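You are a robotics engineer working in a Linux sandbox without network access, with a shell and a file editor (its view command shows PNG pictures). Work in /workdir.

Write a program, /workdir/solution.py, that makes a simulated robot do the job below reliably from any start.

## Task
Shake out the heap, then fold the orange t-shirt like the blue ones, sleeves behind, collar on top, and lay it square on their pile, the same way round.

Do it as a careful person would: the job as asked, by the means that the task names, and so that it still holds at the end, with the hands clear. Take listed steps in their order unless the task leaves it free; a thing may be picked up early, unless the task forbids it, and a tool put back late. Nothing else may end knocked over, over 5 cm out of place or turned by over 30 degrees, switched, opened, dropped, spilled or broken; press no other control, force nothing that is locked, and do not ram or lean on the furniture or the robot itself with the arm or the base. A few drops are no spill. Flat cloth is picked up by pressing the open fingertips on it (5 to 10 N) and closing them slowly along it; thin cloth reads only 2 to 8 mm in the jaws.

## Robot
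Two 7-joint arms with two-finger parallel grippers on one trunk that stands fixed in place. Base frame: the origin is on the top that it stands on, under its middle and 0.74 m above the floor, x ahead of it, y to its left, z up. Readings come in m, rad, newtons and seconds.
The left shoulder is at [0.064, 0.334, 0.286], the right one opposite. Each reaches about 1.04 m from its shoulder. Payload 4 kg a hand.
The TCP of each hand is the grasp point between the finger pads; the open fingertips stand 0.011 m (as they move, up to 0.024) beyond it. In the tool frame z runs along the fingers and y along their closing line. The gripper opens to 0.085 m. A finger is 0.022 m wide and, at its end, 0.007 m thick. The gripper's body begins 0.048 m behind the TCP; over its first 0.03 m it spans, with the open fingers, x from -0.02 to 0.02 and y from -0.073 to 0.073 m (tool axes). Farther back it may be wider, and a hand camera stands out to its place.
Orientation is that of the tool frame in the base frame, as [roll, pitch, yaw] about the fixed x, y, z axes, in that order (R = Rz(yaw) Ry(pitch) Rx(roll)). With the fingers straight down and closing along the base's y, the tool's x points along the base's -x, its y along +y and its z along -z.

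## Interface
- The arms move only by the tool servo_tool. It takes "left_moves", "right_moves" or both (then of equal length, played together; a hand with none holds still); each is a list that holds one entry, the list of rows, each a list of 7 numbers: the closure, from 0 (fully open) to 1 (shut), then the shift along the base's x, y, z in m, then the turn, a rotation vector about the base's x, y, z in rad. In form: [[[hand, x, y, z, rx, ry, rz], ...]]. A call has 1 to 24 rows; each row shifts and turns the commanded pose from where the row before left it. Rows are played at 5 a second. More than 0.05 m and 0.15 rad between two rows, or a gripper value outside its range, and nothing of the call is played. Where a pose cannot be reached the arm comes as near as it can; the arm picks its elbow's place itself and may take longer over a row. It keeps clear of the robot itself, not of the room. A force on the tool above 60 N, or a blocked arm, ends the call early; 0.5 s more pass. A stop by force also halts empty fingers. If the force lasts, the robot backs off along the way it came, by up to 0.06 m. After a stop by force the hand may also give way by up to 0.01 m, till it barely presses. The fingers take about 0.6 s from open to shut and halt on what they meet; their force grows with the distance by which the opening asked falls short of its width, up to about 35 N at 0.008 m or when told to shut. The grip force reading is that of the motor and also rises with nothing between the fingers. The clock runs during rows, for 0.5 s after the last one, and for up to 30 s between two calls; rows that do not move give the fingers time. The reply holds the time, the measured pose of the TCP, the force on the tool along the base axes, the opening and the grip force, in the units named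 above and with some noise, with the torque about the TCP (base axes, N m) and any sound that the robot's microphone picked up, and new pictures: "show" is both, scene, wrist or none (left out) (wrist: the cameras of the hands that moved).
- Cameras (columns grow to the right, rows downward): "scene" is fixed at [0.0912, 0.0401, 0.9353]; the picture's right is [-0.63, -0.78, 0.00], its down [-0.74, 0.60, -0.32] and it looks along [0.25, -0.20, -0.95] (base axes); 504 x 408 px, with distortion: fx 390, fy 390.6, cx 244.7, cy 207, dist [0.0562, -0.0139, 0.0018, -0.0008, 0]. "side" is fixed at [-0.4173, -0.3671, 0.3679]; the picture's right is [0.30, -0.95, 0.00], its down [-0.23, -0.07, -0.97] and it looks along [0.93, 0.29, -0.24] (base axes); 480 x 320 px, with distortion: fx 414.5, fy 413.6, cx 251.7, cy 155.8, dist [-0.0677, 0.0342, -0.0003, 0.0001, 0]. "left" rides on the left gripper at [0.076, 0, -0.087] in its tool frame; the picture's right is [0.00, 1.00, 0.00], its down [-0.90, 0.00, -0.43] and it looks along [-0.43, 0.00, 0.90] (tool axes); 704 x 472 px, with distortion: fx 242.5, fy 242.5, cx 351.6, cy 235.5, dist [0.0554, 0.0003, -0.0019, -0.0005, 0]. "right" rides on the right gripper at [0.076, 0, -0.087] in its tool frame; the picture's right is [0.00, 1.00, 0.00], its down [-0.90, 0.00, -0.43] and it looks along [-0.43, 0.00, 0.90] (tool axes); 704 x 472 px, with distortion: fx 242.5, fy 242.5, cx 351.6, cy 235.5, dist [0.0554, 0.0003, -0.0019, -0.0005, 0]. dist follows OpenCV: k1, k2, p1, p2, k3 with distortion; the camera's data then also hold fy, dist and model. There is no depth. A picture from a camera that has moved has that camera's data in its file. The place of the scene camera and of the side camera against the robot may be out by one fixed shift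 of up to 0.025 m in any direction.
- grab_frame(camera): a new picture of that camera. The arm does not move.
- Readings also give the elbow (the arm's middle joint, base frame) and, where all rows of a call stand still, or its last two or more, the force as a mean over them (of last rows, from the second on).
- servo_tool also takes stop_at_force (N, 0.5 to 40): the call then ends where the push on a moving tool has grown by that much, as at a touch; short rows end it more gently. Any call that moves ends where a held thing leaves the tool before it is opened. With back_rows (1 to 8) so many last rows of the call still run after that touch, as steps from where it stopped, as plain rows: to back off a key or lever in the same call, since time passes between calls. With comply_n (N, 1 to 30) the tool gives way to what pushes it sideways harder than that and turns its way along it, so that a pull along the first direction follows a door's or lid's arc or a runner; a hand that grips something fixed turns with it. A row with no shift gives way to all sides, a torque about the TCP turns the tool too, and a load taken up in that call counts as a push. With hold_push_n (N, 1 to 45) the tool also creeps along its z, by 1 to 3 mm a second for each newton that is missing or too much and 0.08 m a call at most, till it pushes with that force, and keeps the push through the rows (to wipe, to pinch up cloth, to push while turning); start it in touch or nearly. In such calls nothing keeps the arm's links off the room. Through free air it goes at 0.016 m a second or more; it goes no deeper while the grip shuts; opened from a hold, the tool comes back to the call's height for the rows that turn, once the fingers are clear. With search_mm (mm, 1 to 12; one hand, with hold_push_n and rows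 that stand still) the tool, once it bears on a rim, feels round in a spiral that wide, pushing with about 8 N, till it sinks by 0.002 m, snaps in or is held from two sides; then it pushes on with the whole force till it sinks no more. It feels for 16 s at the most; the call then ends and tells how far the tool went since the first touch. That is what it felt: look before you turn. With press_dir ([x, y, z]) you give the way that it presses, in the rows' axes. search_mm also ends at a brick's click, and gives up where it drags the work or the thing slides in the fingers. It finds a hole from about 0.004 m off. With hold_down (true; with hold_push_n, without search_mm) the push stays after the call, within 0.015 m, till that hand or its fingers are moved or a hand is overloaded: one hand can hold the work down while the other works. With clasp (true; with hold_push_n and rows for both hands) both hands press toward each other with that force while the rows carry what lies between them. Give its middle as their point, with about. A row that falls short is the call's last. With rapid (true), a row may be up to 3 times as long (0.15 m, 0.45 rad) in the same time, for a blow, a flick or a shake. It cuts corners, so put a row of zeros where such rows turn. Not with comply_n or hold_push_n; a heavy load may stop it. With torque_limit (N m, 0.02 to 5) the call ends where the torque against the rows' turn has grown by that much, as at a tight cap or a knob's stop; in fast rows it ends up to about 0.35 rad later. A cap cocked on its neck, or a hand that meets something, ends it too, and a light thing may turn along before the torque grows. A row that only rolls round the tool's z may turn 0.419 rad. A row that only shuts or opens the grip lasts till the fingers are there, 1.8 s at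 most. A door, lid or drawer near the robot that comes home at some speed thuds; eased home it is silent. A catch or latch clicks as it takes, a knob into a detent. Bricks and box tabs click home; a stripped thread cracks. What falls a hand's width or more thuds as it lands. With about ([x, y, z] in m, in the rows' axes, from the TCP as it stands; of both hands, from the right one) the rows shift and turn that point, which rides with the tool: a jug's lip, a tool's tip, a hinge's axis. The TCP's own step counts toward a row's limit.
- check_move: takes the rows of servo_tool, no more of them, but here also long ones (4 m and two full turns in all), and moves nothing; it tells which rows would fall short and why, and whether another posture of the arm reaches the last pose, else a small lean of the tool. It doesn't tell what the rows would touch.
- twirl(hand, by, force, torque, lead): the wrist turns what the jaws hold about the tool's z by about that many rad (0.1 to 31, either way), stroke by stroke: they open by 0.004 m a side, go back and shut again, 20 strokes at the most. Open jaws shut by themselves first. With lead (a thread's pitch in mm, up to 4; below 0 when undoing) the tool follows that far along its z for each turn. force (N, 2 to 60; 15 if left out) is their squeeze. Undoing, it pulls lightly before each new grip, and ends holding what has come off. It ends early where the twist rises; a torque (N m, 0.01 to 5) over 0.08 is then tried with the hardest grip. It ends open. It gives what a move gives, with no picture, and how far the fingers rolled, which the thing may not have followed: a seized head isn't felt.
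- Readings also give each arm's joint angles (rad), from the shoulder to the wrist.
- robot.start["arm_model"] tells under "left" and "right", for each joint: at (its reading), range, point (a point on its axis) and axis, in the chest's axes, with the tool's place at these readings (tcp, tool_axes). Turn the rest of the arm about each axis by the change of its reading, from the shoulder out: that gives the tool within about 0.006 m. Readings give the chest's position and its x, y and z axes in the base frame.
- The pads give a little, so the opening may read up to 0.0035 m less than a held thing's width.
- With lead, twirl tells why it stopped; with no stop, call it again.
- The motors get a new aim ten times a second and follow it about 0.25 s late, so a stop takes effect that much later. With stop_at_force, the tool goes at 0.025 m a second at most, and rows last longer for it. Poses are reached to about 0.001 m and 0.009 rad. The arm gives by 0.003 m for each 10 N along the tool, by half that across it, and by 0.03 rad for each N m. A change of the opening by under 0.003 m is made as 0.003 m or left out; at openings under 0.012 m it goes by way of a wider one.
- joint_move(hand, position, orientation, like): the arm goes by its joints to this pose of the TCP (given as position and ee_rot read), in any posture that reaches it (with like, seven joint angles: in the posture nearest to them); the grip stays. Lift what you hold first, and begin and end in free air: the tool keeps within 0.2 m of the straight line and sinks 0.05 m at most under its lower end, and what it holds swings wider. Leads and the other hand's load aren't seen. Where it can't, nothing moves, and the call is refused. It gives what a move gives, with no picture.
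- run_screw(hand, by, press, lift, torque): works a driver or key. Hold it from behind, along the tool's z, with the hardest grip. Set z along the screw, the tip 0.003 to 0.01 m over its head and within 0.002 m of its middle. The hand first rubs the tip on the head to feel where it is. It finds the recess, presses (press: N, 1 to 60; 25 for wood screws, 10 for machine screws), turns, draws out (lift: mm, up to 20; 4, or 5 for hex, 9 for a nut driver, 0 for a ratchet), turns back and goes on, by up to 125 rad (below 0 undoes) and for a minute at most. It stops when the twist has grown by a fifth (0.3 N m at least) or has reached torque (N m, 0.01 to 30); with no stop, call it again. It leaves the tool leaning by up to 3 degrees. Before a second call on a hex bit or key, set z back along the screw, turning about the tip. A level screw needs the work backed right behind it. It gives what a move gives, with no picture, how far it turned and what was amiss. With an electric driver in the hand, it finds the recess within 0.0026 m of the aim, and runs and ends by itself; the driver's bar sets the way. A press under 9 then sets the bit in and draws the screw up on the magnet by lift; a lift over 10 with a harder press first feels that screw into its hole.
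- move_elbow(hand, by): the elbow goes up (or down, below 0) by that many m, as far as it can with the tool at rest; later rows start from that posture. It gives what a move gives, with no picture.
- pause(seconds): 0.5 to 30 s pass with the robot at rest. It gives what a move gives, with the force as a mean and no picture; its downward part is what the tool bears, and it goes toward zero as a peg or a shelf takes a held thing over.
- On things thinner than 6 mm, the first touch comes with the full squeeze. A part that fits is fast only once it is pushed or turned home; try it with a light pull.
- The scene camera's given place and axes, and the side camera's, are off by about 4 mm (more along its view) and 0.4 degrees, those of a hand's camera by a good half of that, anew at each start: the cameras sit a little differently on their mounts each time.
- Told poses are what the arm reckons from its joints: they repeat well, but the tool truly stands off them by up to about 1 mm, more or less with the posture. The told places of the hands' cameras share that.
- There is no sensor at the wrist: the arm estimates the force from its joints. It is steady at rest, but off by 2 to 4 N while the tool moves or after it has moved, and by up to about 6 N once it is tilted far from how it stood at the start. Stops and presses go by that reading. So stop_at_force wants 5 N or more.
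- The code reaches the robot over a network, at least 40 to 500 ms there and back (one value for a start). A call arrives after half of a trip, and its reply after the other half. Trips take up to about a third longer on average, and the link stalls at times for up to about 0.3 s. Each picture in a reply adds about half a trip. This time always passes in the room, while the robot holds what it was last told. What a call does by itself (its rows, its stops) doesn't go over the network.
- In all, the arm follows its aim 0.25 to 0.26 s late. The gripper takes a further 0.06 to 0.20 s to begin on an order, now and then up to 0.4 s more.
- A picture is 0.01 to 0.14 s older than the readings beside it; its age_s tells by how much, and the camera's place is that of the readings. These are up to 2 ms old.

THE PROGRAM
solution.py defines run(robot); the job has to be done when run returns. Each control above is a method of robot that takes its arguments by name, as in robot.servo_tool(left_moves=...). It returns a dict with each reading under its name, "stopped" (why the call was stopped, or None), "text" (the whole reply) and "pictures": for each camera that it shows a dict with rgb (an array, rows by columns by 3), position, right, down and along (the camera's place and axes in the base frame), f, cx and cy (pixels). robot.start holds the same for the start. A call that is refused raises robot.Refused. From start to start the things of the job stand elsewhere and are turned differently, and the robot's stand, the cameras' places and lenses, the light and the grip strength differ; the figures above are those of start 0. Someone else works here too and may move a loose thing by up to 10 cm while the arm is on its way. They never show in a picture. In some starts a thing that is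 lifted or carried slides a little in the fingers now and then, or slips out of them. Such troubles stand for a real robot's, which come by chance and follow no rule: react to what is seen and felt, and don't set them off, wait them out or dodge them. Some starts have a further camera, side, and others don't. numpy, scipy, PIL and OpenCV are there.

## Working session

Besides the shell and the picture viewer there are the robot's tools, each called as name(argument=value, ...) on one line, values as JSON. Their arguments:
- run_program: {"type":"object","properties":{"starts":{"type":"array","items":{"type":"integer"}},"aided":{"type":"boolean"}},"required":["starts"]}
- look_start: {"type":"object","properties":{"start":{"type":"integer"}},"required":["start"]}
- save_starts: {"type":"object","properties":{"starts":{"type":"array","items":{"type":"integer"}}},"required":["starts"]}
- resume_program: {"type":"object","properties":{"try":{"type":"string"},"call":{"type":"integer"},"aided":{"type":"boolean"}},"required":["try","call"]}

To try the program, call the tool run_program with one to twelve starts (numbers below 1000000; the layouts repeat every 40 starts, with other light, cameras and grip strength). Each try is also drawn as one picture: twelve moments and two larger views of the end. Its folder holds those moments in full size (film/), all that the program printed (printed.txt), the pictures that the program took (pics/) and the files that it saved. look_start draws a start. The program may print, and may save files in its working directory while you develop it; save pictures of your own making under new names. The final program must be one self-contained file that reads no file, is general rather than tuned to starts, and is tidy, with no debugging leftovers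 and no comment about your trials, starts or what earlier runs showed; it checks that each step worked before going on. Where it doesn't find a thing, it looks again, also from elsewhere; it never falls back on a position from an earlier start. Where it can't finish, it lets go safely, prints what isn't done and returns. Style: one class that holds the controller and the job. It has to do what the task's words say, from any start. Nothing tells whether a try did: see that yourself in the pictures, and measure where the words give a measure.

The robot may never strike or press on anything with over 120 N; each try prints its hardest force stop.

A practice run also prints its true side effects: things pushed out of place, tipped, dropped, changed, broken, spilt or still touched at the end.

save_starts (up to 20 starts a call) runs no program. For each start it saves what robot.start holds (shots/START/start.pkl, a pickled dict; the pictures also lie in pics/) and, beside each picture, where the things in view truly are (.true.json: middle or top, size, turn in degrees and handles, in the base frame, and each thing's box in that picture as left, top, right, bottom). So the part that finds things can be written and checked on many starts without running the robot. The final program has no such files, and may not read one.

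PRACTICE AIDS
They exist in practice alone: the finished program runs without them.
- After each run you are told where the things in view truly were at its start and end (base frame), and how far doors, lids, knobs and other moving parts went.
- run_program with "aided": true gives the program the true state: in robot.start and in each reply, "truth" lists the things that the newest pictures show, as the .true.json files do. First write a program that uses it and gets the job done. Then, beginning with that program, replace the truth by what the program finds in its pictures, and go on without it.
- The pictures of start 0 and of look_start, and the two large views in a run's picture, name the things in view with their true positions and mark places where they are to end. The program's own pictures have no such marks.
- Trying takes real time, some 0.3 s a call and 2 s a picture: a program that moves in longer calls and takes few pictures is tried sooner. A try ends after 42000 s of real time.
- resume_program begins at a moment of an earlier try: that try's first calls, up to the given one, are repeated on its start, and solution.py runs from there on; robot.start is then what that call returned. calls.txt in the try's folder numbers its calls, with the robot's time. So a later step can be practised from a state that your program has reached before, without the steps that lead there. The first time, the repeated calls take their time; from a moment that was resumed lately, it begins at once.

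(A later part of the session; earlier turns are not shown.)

```bash
cd /workdir/dev; cat p/1_head.py p/2_motion.py
```

```text
"""Shake out a heaped t-shirt, fold it like the ones on the pile and lay it on them.

The heap is drawn out by its ends, then laid down by the sleeves and by the hem till it
lies flat and face down. Its sides are folded in. Hung from its shoulders, it is then
laid on the pile hem first, out to the far edge and back, so that the collar ends on top.
"""
import itertools
import re
from collections import namedtuple

import cv2
import numpy as np
from numpy.linalg import norm
from scipy import ndimage
from scipy.spatial.distance import cdist
from scipy.spatial.transform import Rotation

# The arms. Lengths are in m and angles in rad, in the base frame.
HANDS = ("left", "right")
ORDERS = (HANDS, HANDS[::-1])
OTHER = {"left": "right", "right": "left"}
SIDE = {"left": 1, "right": -1}
SHOULDER = {hand: np.array([0.06, 0.33 * SIDE[hand], 0.2857]) for hand in HANDS}
UPPER_ARM, FOREARM, HAND = 0.4208, 0.3143, 0.3095
CAMERA_OUT, CAMERA_UP = 0.076, 0.087
OPEN = 0.085
HELD = 0.0012
YAW_RANGE = 2.7
IMPOSSIBLE = 120
NUDGE_FORCE = 8
TIME_LIMIT, LAST_RESTART = 1800, 1450

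# A pose is the TCP's place, the heading of the hand camera's side, the tilt of the
# wrist from the vertical as a vector along the table, and the opening of the jaws.
XY, XYZ, Z, YAW, LEAN, GAP = slice(0, 2), slice(0, 3), 2, 3, slice(4, 6), 6
LEANS = np.array([lean for lean in itertools.product(np.arange(-7, 8) * 0.13, repeat=2)
                  if norm(lean) < 0.95])

# Balls that cover a hand: towards its camera, across the jaws, towards the wrist, radius.
HAND_BALLS = np.array([
    (0, 0, 0, 0.018), (0, 0.03, 0.05, 0.026), (0, -0.03, 0.05, 0.026), (0, 0, 0.09, 0.042),
    (0, 0, 0.14, 0.042), (0, 0, 0.2, 0.04), (0, 0, 0.255, 0.043), (0, 0, 0.31, 0.058),
    (0.078, 0, 0.095, 0.025), (0.055, 0.022, 0.165, 0.028), (0.055, -0.022, 0.165, 0.028)])
ARM_RADII = np.r_[HAND_BALLS[:, 3], 0.046, 0.05, 0.056, 0.08, 0.058, 0.054, 0.05, 0.05]
IN_HAND, IN_UPPER_ARM = slice(0, len(HAND_BALLS)), slice(-3, None)

# Balls that cover the camera post and the foot of each arm: x, y, z, radius.
POST = np.array([(0, 0, 0.02, 0.046)]
                + [(x, 0, 0.09, 0.025) for x in np.arange(-0.09, 0.07, 0.0375)]
                + [(-0.28 * (z - 0.1), 0, z, 0.024) for z in np.arange(0.14, 0.85, 0.05)])
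FEET = np.array([(*SHOULDER[hand][XY], z, radius) for hand in HANDS
                 for z, radius in ((0.04, 0.05), (0.11, 0.05), (0.18, 0.05), (0.2857, 0.065))])
STAND = np.r_[POST, FEET]
UPRIGHTS = np.array([(0, 0), SHOULDER["left"][XY], SHOULDER["right"][XY]])

# The shirt lying flat, x across it and y from the hem to the collar.
HALF_WIDTH, LENGTH, STAR = 0.157, 0.42, np.array([0.0, 0.265])
HALF_OUTLINE = [(HALF_WIDTH, 0), (HALF_WIDTH, 0.255), (0.19, 0.248), (0.225, 0.335),
                (0.125, 0.385), (0.048, LENGTH), (0.02, 0.405)]
OUTLINE = np.array(HALF_OUTLINE + [(-x, y) for x, y in HALF_OUTLINE[::-1]])
RIM = np.concatenate([np.linspace(start, end, int(norm(end - start) / 0.006), endpoint=False)
                      for start, end in zip(OUTLINE, np.roll(OUTLINE, -1, 0))])
CORNERS = np.array([(-HALF_WIDTH, 0), (HALF_WIDTH, 0)])
CUFFS = np.array([(-0.215, 0.315), (0.215, 0.315)])
SHOULDER_GRIP = np.array([0.072, 0.352])

# The height of the pile, and how much of its width and length is too shaded to show blue.
PILE_HEIGHT, PILE_RIM = 0.042, np.array([0.004, 0.008])

# Pictures are redrawn as seen from above, on this grid.
CELL = 0.002
GRID = np.stack(np.meshgrid(np.arange(-0.2, 0.8, CELL), np.arange(-0.7, 0.7, CELL),
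                            indexing="ij"), -1)
UPRIGHT_DISTANCE = norm(GRID[..., None, :] - UPRIGHTS, axis=-1).min(-1)

# A place to pinch and the heading from it out of the cloth. At a tip the jaws close
# across that heading. At an edge they close along it, and only the outer finger moves.
# The leeway is how much farther in it may be pinched to spare the arm.
Spot = namedtuple("Spot", "point out at_edge gap leeway", defaults=(0.026,))
View = namedtuple("View", "rgb warmth seen table orange blue white")
Cloth = namedtuple("Cloth", "mask points outline star view")
Pile = namedtuple("Pile", "centre collar size")
Shape = namedtuple("Shape", "match face_up corners cuffs")
Flat = namedtuple("Flat", "hem ahead share")
Plan = namedtuple("Plan", "cost spots grasps choice")

# Where hands end a drag, its direction, and 1 or -1 as the first point is left or right.
Lay = namedtuple("Lay", "end drag side")
Laid = namedtuple("Laid", "hold lay")

# A way to hold the shirt and drag it down. It gives the most distance between the hands,
# the length that hangs, how far the held tips point ahead, and the sides allowed with their
# costs. The rest is in the lay's axes, for side 1: the boxes that need free table (half
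# width, front, rear, weight), and the pairs of points to be pinched later. These are tips
# unless the way out of their edge is given. If handed, the first is the left hand's.
Hold = namedtuple("Hold", "span drop splay sides boxes pairs")
Pair = namedtuple("Pair", "first second out handed", defaults=(None, False))
BY_ONE_TIP = Hold(
    0.0, 0.46, 1.57, sides=((1, 0),),
    boxes=((0.05, -0.05, -0.3, 0.1), (0.05, -0.33, -0.47, 0.3)),
    pairs=(Pair((0, 0), (0, -0.44)), Pair((0.04, 0), (0.04, -0.35)),
           Pair((-0.04, 0), (-0.04, -0.35))))
BY_A_FLAP = BY_ONE_TIP._replace(drop=0.45)
ROPES = (BY_ONE_TIP, BY_A_FLAP)
BY_THE_ENDS = Hold(
    0.5, 0.27, 0.0, sides=((1, 0), (-1, 0)),
    boxes=((0.235, 0.01, -0.1, 0.03), (0.13, -0.14, -0.29, 0.05)),
    pairs=(Pair((-0.22, -0.02), (0.1, -0.27)), Pair((-0.1, -0.27), (0.22, -0.02))))
BY_THE_SLEEVES = Hold(
    0.44, 0.3, 0.0, sides=((1, 0), (-1, 25)),
    boxes=((0.21, 0.01, -0.04, 0.02), (0.15, -0.08, -0.22, 0.03), (0.16, -0.27, -0.32, 0.2)),
    pairs=(Pair((-0.135, -0.27), (0.135, -0.27), (0, -1), True),))
BY_THE_HEM = Hold(
    0.305, 0.4, 0.8, sides=((-1, 0),),
    boxes=((0.1, 0.02, -0.37, 0.3), (0.155, 0.02, -0.33, 0.06), (0.21, -0.25, -0.32, 0.02),
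           (0.05, -0.395, -0.395, 0.3)),
    pairs=(Pair((0.13, 0), (0.175, -0.28), (1, 0)), Pair((-0.13, 0), (-0.175, -0.28), (-1, 0)),
           Pair((-0.072, -0.352), (0.072, -0.352), (0, -1), True)))
TO_CHANGE_HANDS = Hold(
    0.305, 0.4, 0.8, sides=((1, 30), (-1, 0)),
    boxes=((0.15, 0.02, -0.08, 0.2), (0.15, -0.12, -0.3, 0.02), (0.05, -0.38, -0.38, 0.02)),
    pairs=(Pair((-0.135, 0), (0.135, 0), (0, 1), True),))


class Setback(Exception):
    """A step did not have the effect that the next one needs."""


def wrap(angle):
    return (angle + np.pi) % (2 * np.pi) - np.pi


def unit(vector):
    return vector / np.maximum(norm(vector, axis=-1, keepdims=True), 1e-9)


def heading(vector):
    return np.arctan2(vector[..., 1], vector[..., 0])


def bearing(line):
    """The heading of a line from the right hand to the left, with no jump unless they cross."""
    return np.pi / 2 + wrap(heading(line) - np.pi / 2)


def towards(angle):
    return np.stack([np.cos(angle), np.sin(angle)], -1)


def left_of(vector):
    return np.stack([-vector[..., 1], vector[..., 0]], -1)


def place(origin, ahead, points):
    """Base coordinates of points given as (to the right, ahead) from an origin."""
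    points = np.asarray(points, float)
    return origin + points[..., 1:] * ahead - points[..., :1] * left_of(ahead)


def local(origin, ahead, points):
    """The inverse of place."""
    offset = points - origin
    return np.stack([-(offset * left_of(ahead)).sum(-1), (offset * ahead).sum(-1)], -1)


def outside(pile, points):
    """How far points lie outside a pile; negative on it."""
    beyond = abs(local(pile.centre, pile.collar, points)) - pile.size / 2
    return norm(np.maximum(beyond, 0), axis=-1) + np.minimum(beyond.max(-1), 0)


def excess(amount, scale):
    """A penalty for the part of an amount that lies above zero."""
    return (np.maximum(amount, 0) / scale) ** 2


def tangle(left, right):
    """A penalty for arms that come close, seen from above, with hands at these places."""
    shares = np.array([[0.4], [0.6], [0.8], [1]])
    left, right = (SHOULDER[hand][XY] + shares * (at[..., None, :] - SHOULDER[hand][XY])
                   for hand, at in zip(HANDS, (left, right)))
    return excess(0.125 - norm(left[..., None, :] - right[..., None, :, :], axis=-1)
                  .min((-1, -2)), 0.02)


def lookup(image, points):
    """The values of an image on the grid at places on the table."""
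    index = np.rint((points - GRID[0, 0]) / CELL).astype(int)
    index = np.clip(index, 0, np.array(GRID.shape[:2]) - 1)
    return image[index[..., 0], index[..., 1]]


def disc(radius):
    return cv2.getStructuringElement(cv2.MORPH_ELLIPSE, (2 * round(radius / CELL) + 1,) * 2)


def grown(mask, radius):
    return cv2.dilate(mask.astype(np.uint8), disc(radius)) > 0


def despeckled(mask, radius):
    return cv2.morphologyEx(mask.astype(np.uint8), cv2.MORPH_OPEN, disc(radius)) > 0


def largest(mask):
    labels, count = ndimage.label(mask)
    return labels == 1 + np.argmax(np.bincount(labels.ravel())[1:]) if count else mask


def hull(mask):
    filled = np.zeros(mask.shape, np.uint8)
    if mask.any():
        cv2.fillConvexPoly(filled, cv2.convexHull(cv2.findNonZero(mask.astype(np.uint8))), 1)
    return filled > 0


def area(mask):
    return np.count_nonzero(mask) * CELL ** 2


def fold_line(row):
    """How far from its middle the shirt is folded at a row. The hem end goes underneath."""
    return 0.086 + 0.02 * row


def pose(xy, z, yaw=0.0, lean=(0, 0), gap=OPEN):
    return np.r_[xy, z, yaw, lean, gap]


def moved(start, xy=None, z=None, yaw=None, lean=None, gap=None):
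    """A copy of a pose, or of many, with some parts replaced."""
    result = np.array(start, float)
    for part, value in ((XY, xy), (Z, z), (YAW, yaw), (LEAN, lean), (GAP, gap)):
        if value is not None:
            result[..., part] = value
    return result


def rotation(poses):
    yaw, lean = poses[..., YAW, None], poses[..., LEAN]
    tilt = Rotation.from_rotvec(np.concatenate([left_of(lean), 0 * yaw], -1))
    return tilt * Rotation.from_rotvec(yaw * [0, 0, 1]) * Rotation.from_rotvec([np.pi, 0, 0])


def fingertip(gap):
    """How far the fingertips stand beyond the TCP at an opening."""
    return np.sqrt(0.057 ** 2 - (gap / 2 - 0.006) ** 2) - 0.0327


def subdivided(starts, ways, step, turn):
    """Poses from the starts through the ways, no more than a step and a turn apart."""
    full = {hand: np.vstack([starts[hand], way]) for hand, way in ways.items()}
    counts = 0
    for way in full.values():
        change = np.diff(way, axis=0)
        tilt = norm(change[:, LEAN], axis=1)
        swing = np.hypot(abs(change[:, YAW]) + 0.45 * tilt, tilt)
        counts = np.maximum(counts, np.maximum(norm(change[:, XYZ], axis=1) / step, swing / turn))
    times = np.concatenate([index + np.linspace(0, 1, int(count) + 2)[1:]
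                            for index, count in enumerate(counts)])
    return {hand: np.stack([np.interp(times, np.arange(len(way)), column) for column in way.T], 1)
            for hand, way in full.items()}


class ShirtFolder:
    """Drives both arms through the job."""

    def __init__(self, robot):
        self.robot = robot
        self.reading = robot.start
        self.at = {hand: self.measured(hand) for hand in HANDS}
        self.tint = {}
        self.edge_distance = np.zeros(GRID.shape[:2])
        self.ease = None
        self.pile = None
        self.places = {}
        self.shapes = self.folded_shapes()
        self.centre = None
        self.lays = []
        self.last = None
        self.missed = []
        self.setbacks = 0
        self.random = np.random.default_rng(0)

    # The model of the arms

    @staticmethod
    def limbs(hand, poses):
        """The centres of the balls that cover an arm with its elbow up."""
        lean, yaw = poses[..., LEAN], poses[..., YAW]
        tilt = norm(lean, axis=-1, keepdims=True)
        up = np.concatenate([lean * np.sinc(tilt / np.pi), np.cos(tilt)], -1)
        out = np.stack([np.cos(yaw), np.sin(yaw), 0 * yaw], -1)
        out -= (out * up).sum(-1, keepdims=True) / (1 + up[..., 2:]) * (up + [0, 0, 1])
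        axes = np.stack([out, np.cross(up, out), up], -2)
        wrist = poses[..., XYZ] + HAND * up
        reach = norm(wrist - SHOULDER[hand], axis=-1, keepdims=True)
        ray = (wrist - SHOULDER[hand]) / reach
        along = np.minimum((UPPER_ARM ** 2 - FOREARM ** 2 + reach ** 2) / (2 * reach), UPPER_ARM)
        elbow = (SHOULDER[hand] + ray * along
                 + unit([0, 0, 1] - ray * ray[..., 2:]) * np.sqrt(UPPER_ARM ** 2 - along ** 2))
        arm = ([wrist + (elbow - wrist) * share for share in (0.25, 0.5, 0.75, 1)]
               + [elbow + (SHOULDER[hand] - elbow) * share for share in (0.2, 0.4, 0.6, 0.8)])
        return np.concatenate([poses[..., None, XYZ] + HAND_BALLS[:, :3] @ axes,
                               np.stack(arm, -2)], -2)

    def strain(self, hand, poses):
        """How near each pose brings an arm to its limits, the stand or the room around."""
        balls = self.limbs(hand, poses)
        tip, wrist, elbow = balls[:, 0], balls[:, 7], balls[:, -5]
        reach = norm(wrist - SHOULDER[hand], axis=1)
        bend = np.arccos(np.clip((unit(wrist - elbow) * unit(tip - wrist)).sum(1), -1, 1))
        arm = wrist[:, XY] - SHOULDER[hand][XY]
        forearm = (wrist - elbow)[:, XY] - poses[:, LEAN] * (wrist - elbow)[:, Z, None]
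        twist = poses[:, YAW] - heading(arm) - wrap(heading(forearm) - heading(arm))
        gaps = (cdist(balls.reshape(-1, 3), STAND[:, :3]).reshape(len(poses), -1, len(STAND))
                - ARM_RADII[:, None] - STAND[:, 3])
        own = (norm(balls[:, :4, None] - balls[:, None, IN_UPPER_ARM], axis=-1)
               - ARM_RADII[:4, None] - ARM_RADII[IN_UPPER_ARM])
        gap = np.min([gaps[:, IN_HAND].min((1, 2)), gaps[:, :, :len(POST)].min((1, 2)),
                      own.min((1, 2)), (balls[:, 3:, 2] - ARM_RADII[3:]).min(1)], 0)
        in_plan = balls[:, IN_HAND, XY]
        astray = ARM_RADII[IN_HAND] + np.minimum(
            -lookup(self.edge_distance, in_plan) - 0.035,
            norm(in_plan - SHOULDER[hand][XY], axis=-1) - 0.46)
        return (excess(0.265 - reach, 0.006) + excess(reach - 0.7, 0.008)
                + excess(bend - 1.9, 0.04) + excess(abs(twist) - YAW_RANGE, 0.1)
                + excess(0.17 - norm(arm, axis=1), 0.02) + excess(abs(heading(arm)) - 1.7, 0.1)
                + excess(0.028 - gap, 0.007) + excess(0.012 - gap, 0.0007)
                + excess(astray.max(1), 0.007))

    def crowding(self, left, right):
        """How near the arms come to each other, for each pair of their poses."""
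        distances = cdist(self.limbs("left", left).reshape(-1, 3),
                          self.limbs("right", right).reshape(-1, 3))
        gap = (distances.reshape(len(left), len(ARM_RADII), len(right), -1)
               - ARM_RADII[:, None, None] - ARM_RADII).min((1, 3))
        crossing = np.minimum(tangle(left[:, None, XY], right[:, XY]), 12)
        return excess(0.035 - gap, 0.008) + excess(0.012 - gap, 0.0007) + crossing

    def ease_map(self, hand):
        """The least strain of a hand over the table, coarsely, at three heights."""
        places = GRID[::10, ::10].reshape(-1, 2)
        outward = unit(places - SHOULDER[hand][XY])
        poses = np.zeros((len(places), 7))
        maps = []
        for z in (0.03, 0.22, 0.42):
            costs = [3 * tilt ** 2 + self.strain(hand, moved(
                poses, places, z, heading(outward) + turn, outward * tilt))
                for tilt in np.arange(-0.8, 0.7, 0.16) for turn in (-1.5, 1.5)]
            coarse = np.minimum(np.min(costs, 0), 30).reshape(GRID[::10, ::10].shape[:2])
            maps.append(ndimage.map_coordinates(
                coarse, np.indices(GRID.shape[:2]) / 10, order=1, mode="nearest"))
        return maps

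    # Moving

    def measured(self, hand):
        place_now = np.array(self.reading[hand + "_position"], float)
        turn = Rotation.from_euler("xyz", self.reading[hand + "_ee_rot"])
        up = -turn.apply([0, 0, 1])
        lean = unit(up[XY]) * np.arccos(np.clip(up[Z], -1, 1))
        yaw = heading((Rotation.from_rotvec(np.r_[-left_of(lean), 0]) * turn).apply([1, 0, 0]))
        rough = (heading(place_now + HAND * up - SHOULDER[hand])
                 - SIDE[hand] * self.reading[hand + "_joint angles"][6])
        gap = 0.0 if self.reading[hand + "_grip_width"] < 0.012 else OPEN
        return pose(place_now[XY], place_now[Z], rough + wrap(yaw - rough), lean, gap)

    def holds(self, hand):
        return self.at[hand][GAP] == 0 and self.reading[hand + "_grip_width"] > HELD

    def route(self, ways, start=None, fixed_end=False):
        """Lean the hands along their ways so that the arms reach and keep clear.

        The leans given in the ways are wishes. Returns the cost and the new ways.
        """
        start = start or self.at
        ways = subdivided(start, ways, 0.14, 0.8)
        count = len(next(iter(ways.values())))
        options, costs = {}, {}
        for hand in HANDS:
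            options[hand], costs[hand] = [start[hand][None]], [np.zeros(1)]
            for index in range(count):
                wish = ways[hand][index] if hand in ways else start[hand]
                if hand not in ways or (fixed_end and index == count - 1):
                    poses = wish[None]
                else:
                    poses = moved(np.tile(wish, (len(LEANS), 1)), lean=LEANS + wish[LEAN])
                cost = self.strain(hand, poses) + 3 * ((poses - wish) ** 2).sum(1)
                best = np.argsort(cost)[:14]
                options[hand].append(poses[best])
                costs[hand].append(cost[best])
        total, links = np.zeros(1), []
        for index in range(1, count + 1):
            left, right = (8 * cdist(options[hand][index][:, LEAN],
                                     options[hand][index - 1][:, LEAN]) ** 2 for hand in HANDS)
            steps = left[:, None, :, None] + right[None, :, None, :]
            steps = steps.reshape(-1, len(total)) + total
            here = (self.crowding(options["left"][index], options["right"][index])
                    + costs["left"][index][:, None] + costs["right"][index])
            links.append(steps.argmin(1))
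            total = steps.min(1) + here.ravel()
        state, chosen = total.argmin(), {hand: [] for hand in HANDS}
        for index in range(count, 0, -1):
            for hand, pick in zip(HANDS, divmod(state, len(options["right"][index]))):
                chosen[hand].insert(0, options[hand][index][pick])
            state = links[index - 1][state]
        return total.min() / np.sqrt(count), {hand: np.array(chosen[hand]) for hand in ways}

    def play(self, ways, step=0.047, **options):
        """Move hands through lists of poses. Returns why they did not arrive, if so.

        A call ends at a row that falls short; the rest is played from where the hands are.
        """
        if step > 0.05:
            options["rapid"] = True
        patience, left_over = 5, True
        while left_over:
            ways = subdivided(self.at, ways, step, 0.42 if step > 0.05 else 0.14)
            moves = {}
            for hand, way in ways.items():
                part = np.vstack([self.at[hand], way[:24]])
                turns = (rotation(part[1:]) * rotation(part[:-1]).inv()).as_rotvec()
                rows = np.c_[np.clip(1 - part[1:, GAP] / OPEN, 0, 1),
                             np.diff(part[:, XYZ], axis=0), turns]
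                moves[hand + "_moves"] = [rows.tolist()]
            self.reading = self.robot.servo_tool(**moves, **options)
            short = re.search(r"out of reach.*?row (\d+)", self.reading["text"])
            done = int(short[1]) if short else len(rows)
            aims = {hand: way[done - 1] for hand, way in ways.items()}
            self.at.update(aims)
            self.take_stock(bool(short or self.reading["stopped"]))
            if self.reading["stopped"]:
                return self.reading["stopped"]
            ways = {hand: way[done:] for hand, way in ways.items()}
            left_over = len(next(iter(ways.values())))
            if short:
                patience -= 1
                miss = max(norm(self.at[hand][XYZ] - aims[hand][XYZ]) for hand in ways)
                if not patience or miss > (0.04 if left_over else 0.012):
                    return "an arm cannot go that way"
                self.raise_elbows()
        return None

    def take_stock(self, cut_short=False):
        """Adopt the measured poses, except where the commanded one is only loaded."""
        for hand, aim in self.at.items():
            now = self.measured(hand)
            loaded = aim[GAP] == 0 or aim[Z] < 0.075
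            if cut_short or not loaded or norm(now[XYZ] - aim[XYZ]) > 0.009:
                self.at[hand] = moved(now, gap=aim[GAP])

    def move(self, ways, **options):
        """Play ways that have to run to their end and must not lose what is held."""
        holding = [hand for hand in ways if self.holds(hand) and ways[hand][-1][GAP] == 0]
        stopped = self.play(ways, **options)
        if stopped:
            raise Setback(stopped)
        if not all(self.holds(hand) for hand in holding):
            raise Setback("the shirt slipped from the fingers")

    def arc(self, hand, goal, turning, tuck, height, leader):
        """A way round the shoulder, drawn in to `tuck`, after the leader's if there is one."""
        ends = np.array([self.at[hand], goal])
        arms = ends[:, XY] - SHOULDER[hand][XY]
        shares = np.linspace(0, 1, 7)
        if leader:
            shares = np.clip(np.linspace(0, 1.6, 10) - 0.6 * (hand != leader), 0, 1)
        radii = np.interp(shares, (0, 1), norm(arms, axis=1))
        radii -= np.maximum(radii - tuck, 0) * np.interp(shares, (0, 0.3, 0.7, 1), (0, 1, 1, 0))
        angles = np.interp(shares, (0, 1), heading(arms))
        way = ends[0] + shares[:, None] * (goal - ends[0])
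        places = SHOULDER[hand][XY] + radii[:, None] * towards(angles)
        yaws = angles + np.interp(shares, turning, ends[:, YAW] - heading(arms))
        way = moved(way, places, np.maximum(way[:, Z], height), yaws, gap=goal[GAP])
        return np.vstack([way, goal])

    def hazard(self, ways):
        """How near the arms come to each other on their ways if one lags a little."""
        ways = subdivided(self.at, ways, 0.045, 0.3)
        count = len(next(iter(ways.values())))
        left, right = (ways.get(hand, np.tile(self.at[hand], (count, 1))) for hand in HANDS)
        return np.tril(np.triu(self.crowding(left, right), -2), 2).max()

    def travel(self, goals, fixed_end=True):
        """Bring empty hands to poses by the least strained of some arcs, or by the next best."""
        arcs = list(itertools.product(((0, 1), (0, 0.4), (0.6, 1)), (1.0, 0.33), (0.17, 0.33),
                                      (None, *goals) if len(goals) == 2 else (None,)))
        for _ in range(3):
            self.raise_elbows()
            plans = []
            for arc in arcs:
                cost, ways = self.route({hand: self.arc(hand, goal, *arc)
                                         for hand, goal in goals.items()}, fixed_end=fixed_end)
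                plans.append((cost + self.hazard(ways) + 0.1 * len(plans), arc, ways))
                if min(plan[0] for plan in plans) < 2 + 0.5 * len(plans):
                    break
            _, arc, ways = min(plans, key=lambda plan: plan[0])
            stopped = self.play(ways, step=0.11)
            if not stopped:
                return
            arcs.remove(arc)
        raise Setback(stopped)

    def raise_elbows(self):
        """Undo the drift of the elbows from their upright planes, with the hands at rest.

        An upper arm that has rolled far would flip over, so it is unwound instead.
        """
        for hand in HANDS:
            if norm(self.limbs(hand, self.at[hand])[-5] - self.reading[hand + "_elbow"]) < 0.06:
                continue
            if abs(self.reading[hand + "_joint angles"][2]) < 1.2:
                try:
                    self.reading = self.robot.move_elbow(hand=hand, by=0.2)
                except self.robot.Refused:
                    continue
                self.take_stock()
            elif self.at[hand][Z] > 0.15 and not all(map(self.holds, HANDS)):
                self.square_arm(hand)

    def square_arm(self, hand):
        """Unwind the joints of an arm, in free air, to the posture that the model assumes."""
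        if abs(self.reading[hand + "_joint angles"][2]) < 0.3:
            return
        here = self.at[hand]
        balls = self.limbs(hand, here) - SHOULDER[hand]
        arm = heading(balls[7])
        here = moved(here, yaw=np.clip(here[YAW], arm - 2.8, arm + 2.8))
        upper, fore, tool = (np.arctan2(link[XY] @ towards(arm), link[Z]) for link in
                             (balls[-5], balls[7] - balls[-5], balls[0] - balls[7]))
        like = [-SIDE[hand] * arm, upper, 0, wrap(fore - upper), 0, wrap(tool - fore),
                SIDE[hand] * (arm - here[YAW])]
        try:
            self.reading = self.robot.joint_move(
                hand=hand, position=here[XYZ].tolist(), like=[float(q) for q in like],
                orientation=rotation(here).as_euler("xyz").tolist())
        except self.robot.Refused:
            return
        self.take_stock()

    @staticmethod
    def parked(hand):
        return pose((0.36, 0.5 * SIDE[hand]), 0.33)
```

```bash
cd /workdir/dev; cat p/3_vision.py
```

```text
    # Seeing

    def view(self, camera, height=None):
        """Take a picture, redraw it from above and sort its colours."""
        picture = self.robot.grab_frame(camera=camera)["pictures"][camera]
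        eye = np.array(picture["position"], float)
        level = self.ground(GRID) + 0.005 if height is None else np.full(GRID.shape[:2], height)
        rays = np.dstack([GRID, level]) - eye
        x, y, depth = (rays @ np.array(picture[axis]) for axis in ("right", "down", "along"))
        x, y = x / np.maximum(depth, 0.01), y / np.maximum(depth, 0.01)
        k1, k2, p1, p2, k3 = picture.get("dist", np.zeros(5))
        r2 = np.minimum(x * x + y * y, 4)
        scale = 1 + r2 * (k1 + r2 * (k2 + r2 * k3))
        column = (x * scale + 2 * p1 * x * y + p2 * (r2 + 2 * x * x)) * picture["f"] + picture["cx"]
        row = ((y * scale + 2 * p2 * x * y + p1 * (r2 + 2 * y * y))
               * picture.get("fy", picture["f"]) + picture["cy"])
        rows, columns = picture["rgb"].shape[:2]
        seen = (r2 < 4) & (column > 2) & (column < columns - 3) & (row > 2) & (row < rows - 3)
        seen &= ~self.hidden(camera, eye, rays[::4, ::4])
        if height is None:
            for z in (PILE_HEIGHT / 2, PILE_HEIGHT):
                passes = eye[XY] + rays[..., XY] * (z - eye[Z]) / rays[..., 2:]
                seen &= (level > z) | (self.pile_distance(passes) > -0.003)
        rgb = cv2.remap(picture["rgb"], column.astype(np.float32), row.astype(np.float32),
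                        cv2.INTER_LINEAR)
        foot = eye[XY] - rays[..., XY] * eye[Z] / np.minimum(rays[..., 2:], -0.01)
        return self.sort_colours(camera, rgb, seen, lookup(self.edge_distance, foot) > 0.01)

    def sort_colours(self, camera, rgb, seen, inland):
        """Sort cells by their colour against that of the table.

        Bright light pales the shirt to the colour of the floor, so the limit for orange
        goes lower than that only inland, where there is table behind it.
        """
        shade = np.log(cv2.GaussianBlur(rgb, (3, 3), 0) + 8.0)
        colour = np.dstack([shade[..., 0] - shade[..., 1], shade[..., 2] - shade[..., 1],
                            shade[..., 1]])
        green = seen & (colour[..., 0] < -0.06) & (colour[..., 1] < 0.02) & (shade[..., 1] > 4)
        if green.sum() < 500:
            green = np.ones_like(seen)
        tint = self.tint.setdefault(camera, np.median(colour[green][:, :2], 0))
        level = np.median(colour[green][:, 2])
        red, blue, light = np.moveaxis(colour - [*tint, level], -1, 0)
        warmth = red - blue
        seen = seen & ~grown(despeckled((light < -0.6) & (abs(warmth) < 0.3), 0.004), 0.004)
        warm = warmth[~grown(~(seen & inland & (warmth > 0.15)), 0.008)]
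        pale = np.percentile(warm, 10) if len(warm) else 0.5
        orange = seen & (warmth > np.where(inland, np.clip(0.55 * pale, 0.15, 0.42),
                                           np.clip(0.8 * pale, 0.42, 0.55)))
        white = (seen & ~orange & (warmth > -0.42) & (red > 0.08)
                 & (light > min(0.2, np.log(240) - level)))
        table = seen & ~orange & (abs(red) < 0.11) & (abs(blue) < 0.11)
        return View(rgb, warmth, seen, table, orange, seen & (warmth < -0.2), white)

    def hidden(self, camera, eye, rays):
        """The cells that the robot hides from a camera."""
        balls = [STAND]
        for hand in HANDS:
            arm = np.c_[self.limbs(hand, self.at[hand]), ARM_RADII]
            balls.append(arm[len(HAND_BALLS):] if hand == camera else arm)
        balls = np.concatenate(balls)
        offsets = balls[:, :3] - eye
        along = unit(rays) @ offsets.T
        blocked = (along > 0) & ((offsets ** 2).sum(1) - along ** 2 < balls[:, 3] ** 2)
        return np.kron(blocked.any(-1), np.ones((4, 4), bool))

    def hold_camera_over(self, centre, points=None, height=0.55):
        """Bring a hand's camera over a place and park the other hand. Returns the hand."""
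        choices = []
        for hand, turn, tilt, drop in itertools.product(
                HANDS, np.arange(-1.5, 1.6, 0.5), (0, 0.2), (0, 0.05, 0.1, 0.15)):
            yaw = heading(centre - SHOULDER[hand][XY]) + turn
            ahead = towards(yaw)
            offset = (height - drop) * np.tan(0.13 - tilt) - CAMERA_OUT + CAMERA_UP * tilt
            goal = pose(centre + ahead * offset, height - drop - CAMERA_UP - CAMERA_OUT * tilt,
                        yaw, -ahead * tilt)
            depth = 0 if points is None else np.ptp(points @ ahead)
            cost = (self.strain(hand, goal[None])[0] + 12 * drop + 3 * tilt + 8 * depth
                    + 0.3 * abs(turn) + self.tangle_with_parked(hand, goal))
            choices.append((cost, hand, goal))
        _, hand, goal = min(choices, key=lambda choice: choice[0])
        self.travel({hand: goal, OTHER[hand]: self.parked(OTHER[hand])})
        for each in HANDS:
            self.square_arm(each)
        self.play({hand: [self.at[hand]]})
        return hand

    def tangle_with_parked(self, hand, goal):
        poses = {hand: goal, OTHER[hand]: self.parked(OTHER[hand])}
        return self.crowding(poses["left"][None], poses["right"][None])[0, 0]

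    @staticmethod
    def table_top(views):
        """The outline of the table in all views, less the floor that the first two see in it."""
        top = hull(np.any([largest(despeckled(view.table, 0.012)) for view in views], 0)
                   | (norm(GRID, axis=-1) < 0.06))
        seen, known = np.any([
            (view.seen, view.table | view.blue | grown(largest(despeckled(
                view.orange & ~grown(~top, 0.02), 0.006)), 0.03)) for view in views[:2]], 0)
        floor = despeckled(seen & ~known, 0.004) & grown(~top, 0.06)
        return ndimage.binary_fill_holes(largest(top & ~floor))

    def survey(self):
        """Find the table top, the heap and the pile."""
        for hand in HANDS:
            self.square_arm(hand)
        for reach, spread in ((0.38, 0.28), (0.3, 0.2), (0.42, 0.4)):
            self.travel({hand: pose((reach, spread * SIDE[hand]), 0.44) for hand in HANDS})
            self.play({"left": [self.at["left"]]})
            views = [self.view(hand, 0.0) for hand in HANDS]
            self.travel({hand: self.parked(hand) for hand in HANDS})
            views.append(self.view("scene", 0.0))
            top = self.table_top(views)
            heap, pile = (max((largest(despeckled(getattr(view, colour) & top, 0.006))
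                               for view in views), key=area) for colour in ("orange", "blue"))
            if area(heap) > 0.003 and area(pile) > 0.003:
                self.edge_distance = CELL * (ndimage.distance_transform_edt(top)
                                             - ndimage.distance_transform_edt(~top))
                self.ease = {hand: self.ease_map(hand) for hand in HANDS}
                self.centre = GRID[heap].mean(0)
                if self.find_pile(GRID[pile].mean(0)):
                    return
        raise Setback("the heap or the pile is not to be seen")

    def find_pile(self, near):
        """Measure the pile from straight above, unless a part of it is covered.

        Its print lies at the end of the fold, opposite the collar.
        """
        for _ in range(3):
            view = self.view(self.hold_camera_over(near, height=0.48), PILE_HEIGHT - 0.006)
            blue = self.blue_mask(view)
            if area(blue) < 0.003:
                continue
            centre, sides, angle = cv2.minAreaRect(GRID[blue].astype(np.float32))
            centre, offset = np.array(centre), norm(centre - near)
            near = centre
            star = largest(despeckled(view.white & hull(blue), 0.004))
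            if offset < 0.04:
                if not (star.any() and 0.175 < min(sides) < 0.21 < max(sides) < 0.26):
                    return False
                collar = towards(np.radians(angle + 90 * (sides[1] > sides[0])))
                collar *= np.sign(collar @ (centre - GRID[star].mean(0)))
                self.pile = Pile(centre, collar, np.sort(sides) + PILE_RIM)
                self.edge_distance = np.maximum(self.edge_distance,
                                                0.025 - self.pile_distance(GRID))
                self.places.clear()
                return True
        return False

    def pile_distance(self, points):
        return np.ones(points.shape[:-1]) if self.pile is None else outside(self.pile, points)

    def ground(self, points):
        return PILE_HEIGHT * (self.pile_distance(points) < 0)

    def shirt_mask(self, view):
        """The shirt, and its print if that shows."""
        orange = despeckled(view.orange & (self.edge_distance > -0.004), 0.002)
        labels, count = ndimage.label(despeckled(view.white & hull(largest(orange)), 0.002))
        star = np.zeros_like(orange)
        for label in range(1, count + 1):
            patch = labels == label
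            rim = grown(patch, 0.008) & ~grown(patch, 0.002)
            if rim.any() and orange[rim].mean() > 0.4 and view.blue[rim].mean() < 0.08:
                star |= patch
        mask = largest(orange | (grown(star, 0.004) & hull(largest(orange))))
        return ndimage.binary_fill_holes(mask), star

    def look(self, expected=None, height=None):
        """Find the shirt, from more than one place if a part of it is out of sight."""
        centre = self.centre if expected is None else expected.mean(0)
        merged = None
        for attempt in range(5):
            view = self.view(self.hold_camera_over(centre, expected), height)
            if not attempt and self.pile_has_moved(view):
                self.find_pile(GRID[self.blue_mask(view)].mean(0))
                view = self.view(self.hold_camera_over(centre, expected), height)
            if merged is not None:
                fill = view.seen & ~merged.seen
                view = View(np.where(fill[..., None], view.rgb, merged.rgb),
                            *(np.where(fill, new, old) for new, old in zip(view[1:], merged[1:])))
            mask, star = self.shirt_mask(view)
            if area(mask) < 0.004:
                merged, expected = None, None
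                centre = np.array([0.28, 0.2 * (attempt % 3 - 1)])
                continue
            unseen = grown(mask, 0.006) & ~view.seen & (UPRIGHT_DISTANCE > 0.09)
            self.centre = GRID[mask].mean(0)
            if merged is not None or (area(unseen) < 2e-4 and norm(self.centre - centre) < 0.1):
                outline = GRID[mask & ~ndimage.binary_erosion(mask)]
                return Cloth(mask, GRID[mask], outline, star, view)
            if norm(self.centre - centre) < 0.1:
                merged, centre = view, (GRID[unseen].mean(0) + self.centre) / 2
            else:
                centre = self.centre
        raise Setback("the shirt is not to be seen")

    def blue_mask(self, view):
        return largest(despeckled(view.blue & (self.edge_distance > 0), 0.004))

    def pile_has_moved(self, view):
        distance = self.pile_distance(GRID)
        return area(self.blue_mask(view)) > 0.003 and (
            area(self.blue_mask(view) & (distance > 0.045)) > 0.001
            or area(despeckled(view.table & (distance < -0.025), 0.004)) > 0.001)

    def still_there(self, cloth, hand, point):
        """Whether a hovering hand sees the shirt where it lay before."""
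        view = self.view(hand)
        inside = ~grown(~cloth.mask, 0.02) & (norm(GRID - point, axis=-1) < 0.2)
        return area(despeckled(inside & (view.table | view.blue), 0.004)) < 0.0005

    # Recognising how the shirt lies

    @staticmethod
    def thumbnail(mask, spot, ahead):
        """A coarse picture of a mask around a cell, with a direction upward."""
        axes = 4 * np.array([-left_of(ahead), ahead])[:, ::-1].T
        warp = np.c_[axes, np.array(spot)[::-1] - axes @ [39.5, 39.5]]
        flags = cv2.INTER_LINEAR | cv2.WARP_INVERSE_MAP
        soft = cv2.blur(mask.astype(np.float32), (5, 5))
        return cv2.warpAffine(soft, warp, (80, 80), flags=flags).ravel()

    def folded_shapes(self):
        """The outlines of the shirt folded once, along any line, and where that line is."""
        pictures, layouts = [], []
        for normal in towards(np.radians(np.arange(0, 360, 5))):
            extent = (OUTLINE @ normal).max()
            for flap in np.arange(0, extent - normal @ (0, LENGTH / 2), 0.015):
                origin = normal * (extent - flap)
                outline = local(origin, normal, OUTLINE) / CELL
                picture = np.zeros((280, 480), np.uint8)
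                for mirror in (1, -1):
                    cells = outline * (-1, mirror) + (240, 280)
                    cv2.fillPoly(picture, [np.int32(cells * 16)], 1, shift=4)
                moments = cv2.moments(picture)
                row, column = np.array([moments["m01"], moments["m10"]]) / moments["m00"]
                pictures.append(self.thumbnail(picture, (row, column), np.array([1.0, 0.0])))
                layouts.append((origin, normal, np.array([240 - column, row - 280]) * CELL))
        return np.array(pictures), layouts

    def recognise(self, cloth, drag):
        """Match the shirt, just laid down along a direction, to one folded once.

        Its corners and its cuffs, left before right as seen from above, are None where one
        is covered, and so is the face that is up where the flap may cover the print. A tip
        of the print that wraps round the fold means that the rest of it lies underneath.
        """
        pictures, layouts = self.shapes
        centre = cloth.points.mean(0)
        aheads = towards(heading(drag) + np.radians(np.arange(-20, 21, 2.5)))
        seen = np.array([self.thumbnail(cloth.mask, (centre - GRID[0, 0]) / CELL, ahead)
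                         for ahead in aheads])
        common = pictures @ seen.T
        match = common / ((pictures ** 2).sum(1)[:, None] + (seen ** 2).sum(1) - common)
        starred = area(cloth.star) > 0.0003
        if starred:
            stars = np.array([self.folded(layout, STAR) for layout in layouts])
            found = local(centre, aheads, GRID[cloth.star].mean(0))
            match -= np.maximum(cdist(stars, found) - 0.045, 0)
        index, turn = np.unravel_index(match.argmax(), match.shape)
        origin, normal, _ = layout = layouts[index]

        def at(point):
            return place(centre, aheads[turn], self.folded(layout, point))

        def covered(point):
            twin = point - 2 * ((point - origin) @ normal) * normal
            return cv2.pointPolygonTest(OUTLINE.astype(np.float32), tuple(twin), True)

        def landmarks(points, least, most):
            found = []
            for point in points:
                inside = point + 0.06 * unit(np.array([0, 0.23]) - point)
                tip = self.tip_near(cloth, at(point), unit(at(point) - at(inside)))
                if tip is None or covered(point) > 0.028:
                    return None
                found.append(tip)
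            return found if least < norm(found[0] - found[1]) < most else None

        face_up = None if covered(STAR) > 0 else False
        shown = GRID[cloth.star if starred else self.peeping_print(cloth)]
        if len(shown) >= 6:
            on_flap = (STAR - origin) @ normal
            wraps_round = (area(cloth.star) < 0.001
                           and (at(origin) - shown.mean(0)) @ aheads[turn] < 0.022)
            face_up = bool(on_flap > 0 if wraps_round else on_flap < 0.02)
        return Shape(match[index, turn], face_up,
                     landmarks(CORNERS, 0.19, 0.345), landmarks(CUFFS, 0.15, 0.53))

    def peeping_print(self, cloth):
        inside = (~grown(~cloth.mask, 0.008) & (self.edge_distance > 0.02) & cloth.view.seen
                  & ~cloth.view.table)
        return inside & (cloth.view.warmth < 0.62 * np.percentile(cloth.view.warmth[inside], 10))

    @staticmethod
    def folded(layout, points):
        """Where points of the flat shirt come to lie, from the middle of the folded one."""
        origin, normal, middle = layout
        points = local(origin, normal, points)
        points[..., 1] = -abs(points[..., 1])
        return points - middle

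    @staticmethod
    def tip_near(cloth, point, outward):
        """The point of the outline that sticks out farthest near a place, if it is a tip."""
        near = cloth.outline[norm(cloth.outline - point, axis=1) < 0.055]
        if not len(near):
            return None
        tip = near[np.argmax(near @ outward)]
        sharp = area(norm(cloth.points - tip, axis=1) < 0.03) < 0.46 * np.pi * 0.03 ** 2
        return tip if sharp else None

    def meets_pile(self, cloth):
        return self.pile_distance(cloth.outline).min() < 0.02

    def free_side(self, middle, ahead):
        """1 or -1 as the right or the left side of the shirt is turned away from the pile."""
        return 1 if local(middle, ahead, self.pile.centre)[0] < 0 else -1

    def fit_flat(self, cloth, collar):
        """Bend the outline of the flat shirt onto the one seen.

        Returns the middle of the hem, the direction to the collar and the share of the
        outline that is where it should be, but for the sleeves and a side against the pile.
        """
        samples = RIM[(RIM[:, 1] < 0.22) | (abs(RIM[:, 0]) < 0.115)]
        if self.meets_pile(cloth):
            side = self.free_side(cloth.points.mean(0), collar)
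            samples = samples[(samples[:, 0] * side > -0.06) | (samples[:, 1] < 0.03)]

        def basis(points):
            x, y = points[:, 0], points[:, 1] - LENGTH / 2
            return np.c_[np.ones_like(x), x, y, 5 * x * y, 5 * y * y]

        start = place(cloth.points.mean(0), collar, samples - (0, 0.21))
        rigid = np.linalg.lstsq(basis(samples), start, rcond=None)[0]
        terms, stiffness = rigid, np.diag([0, 0.02, 0.02, 0.05, 0.05])
        for reach in np.geomspace(0.04, 0.008, 40):
            guess = basis(samples) @ terms
            distances = cdist(guess, cloth.outline)
            nearest, miss = cloth.outline[distances.argmin(1)], distances.min(1)
            visible = (lookup(self.edge_distance, guess) > 0.004) & lookup(cloth.view.seen, guess)
            weighted = basis(samples).T * visible / (1 + (miss / reach) ** 4)
            prior = np.vstack([terms[0], unit(terms[1:3]), np.zeros((2, 2))])
            terms = np.linalg.solve(weighted @ basis(samples) + stiffness,
                                    weighted @ nearest + stiffness @ prior)
        hem, waist, neck = basis(np.array([(0, 0), (0, 0.13), (0, LENGTH)])) @ terms
        ahead = unit(neck - waist)
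        sizes = norm(terms[1:3], axis=1)
        share = np.mean(miss[visible] < 0.012) * (0.9 < sizes.min() and sizes.max() < 1.1)
        return Flat(neck + ahead * ((hem - neck) @ ahead), ahead, share)

    @staticmethod
    def side_edge(cloth, flat, side, rows, width=0.008):
        """How far out the shirt reaches on one side, around each of some rows."""
        x, y = local(flat.hem, flat.ahead, cloth.points).T
        return np.array([(side * x)[abs(y - row) < width].max() for row in rows])

    @staticmethod
    def end_edge(cloth, flat, columns):
        """How far the shirt reaches at the end of its collar, around each of some columns."""
        x, y = local(flat.hem, flat.ahead, cloth.points).T
        return np.array([y[abs(x - column) < 0.008].max() for column in columns])

    def fit_fold(self, cloth, flat, side):
        """The axes of the shirt, from the edge of a side that is folded in.

        Where too little is folded in, half of that is left to make the strip wider.
        """
        rows = np.linspace(0.05, 0.33, 8)
        errors = self.side_edge(cloth, flat, side, rows, 0.016) - fold_line(rows)
        slope, offset = np.polyfit(rows, errors, 1)
        if abs(slope) > 0.2 or abs(offset + 0.2 * slope) > 0.04:
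            raise Setback("a side is not folded in straight")
        spare = np.median(errors[:4] + self.side_edge(cloth, flat, -side, rows[:4])) - HALF_WIDTH
        offset -= np.clip(spare / 2, 0, 0.01)
        return Flat(place(flat.hem, flat.ahead, (side * offset, 0)),
                    unit(place(0, flat.ahead, (side * slope, 1))), flat.share)

    def fit_strip(self, cloth, flat):
        """The axes of the shirt with its sides folded in, and the share of it that is even."""
        y = local(flat.hem, flat.ahead, cloth.points)[:, 1]
        rows = np.linspace(y.min() + 0.04, y.max() - 0.07, 14)
        right, left = (self.side_edge(cloth, flat, side, rows, 0.004) for side in (1, -1))
        slope, offset = np.polyfit(rows, (right - left) / 2, 1)
        hem = np.percentile(y, 2) - 0.004
        even = abs(right + left - 2 * fold_line(rows - hem)) < 0.029
        return Flat(place(flat.hem, flat.ahead, (offset + slope * hem, hem)),
                    unit(place(0, flat.ahead, (slope, 1))),
                    even.mean() * (abs(y.max() - hem - LENGTH) < 0.04))

    def overhang(self, hand, flat, side):
        """How far outside the fold line the fold is seen, beside the hand that is making it."""
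        view = self.view(hand, 0.014)
        rows = local(flat.hem, flat.ahead, self.at[hand][XY])[1] + np.arange(-0.07, 0.071, 0.01)
        columns = np.arange(0.05, 0.17, CELL)
        found = []
        for row in rows[(rows > 0.015) & (rows < 0.375)]:
            cells = place(flat.hem, flat.ahead, np.c_[side * columns, np.full(len(columns), row)])
            edge = columns[lookup(view.orange, cells)].max(initial=0)
            if edge and lookup(view.table, cells)[columns < edge + 0.014].any():
                found.append(edge + 0.004 - fold_line(row))
        return np.median(found) if len(found) > 1 else 0.0

    def landed(self):
        """How far the hem end reaches to the left and right of the middle of the pile.

        Each half is taken from the hand on its side, which sees what hangs over the edge.
        """
        x, y = np.moveaxis(local(self.pile.centre, self.pile.collar, GRID), -1, 0)
        left, right = (self.view(hand, PILE_HEIGHT + 0.008) for hand in HANDS)
        shirt = np.where(np.where(x > 0, left.seen, ~right.seen), left.orange, right.orange)
        shirt = largest(despeckled(shirt & (abs(x) < 0.16) & (abs(y - 0.075) < 0.06), 0.004))
        return np.percentile(x[shirt], (0.5, 99.5)) if shirt.any() else np.zeros(2)
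```

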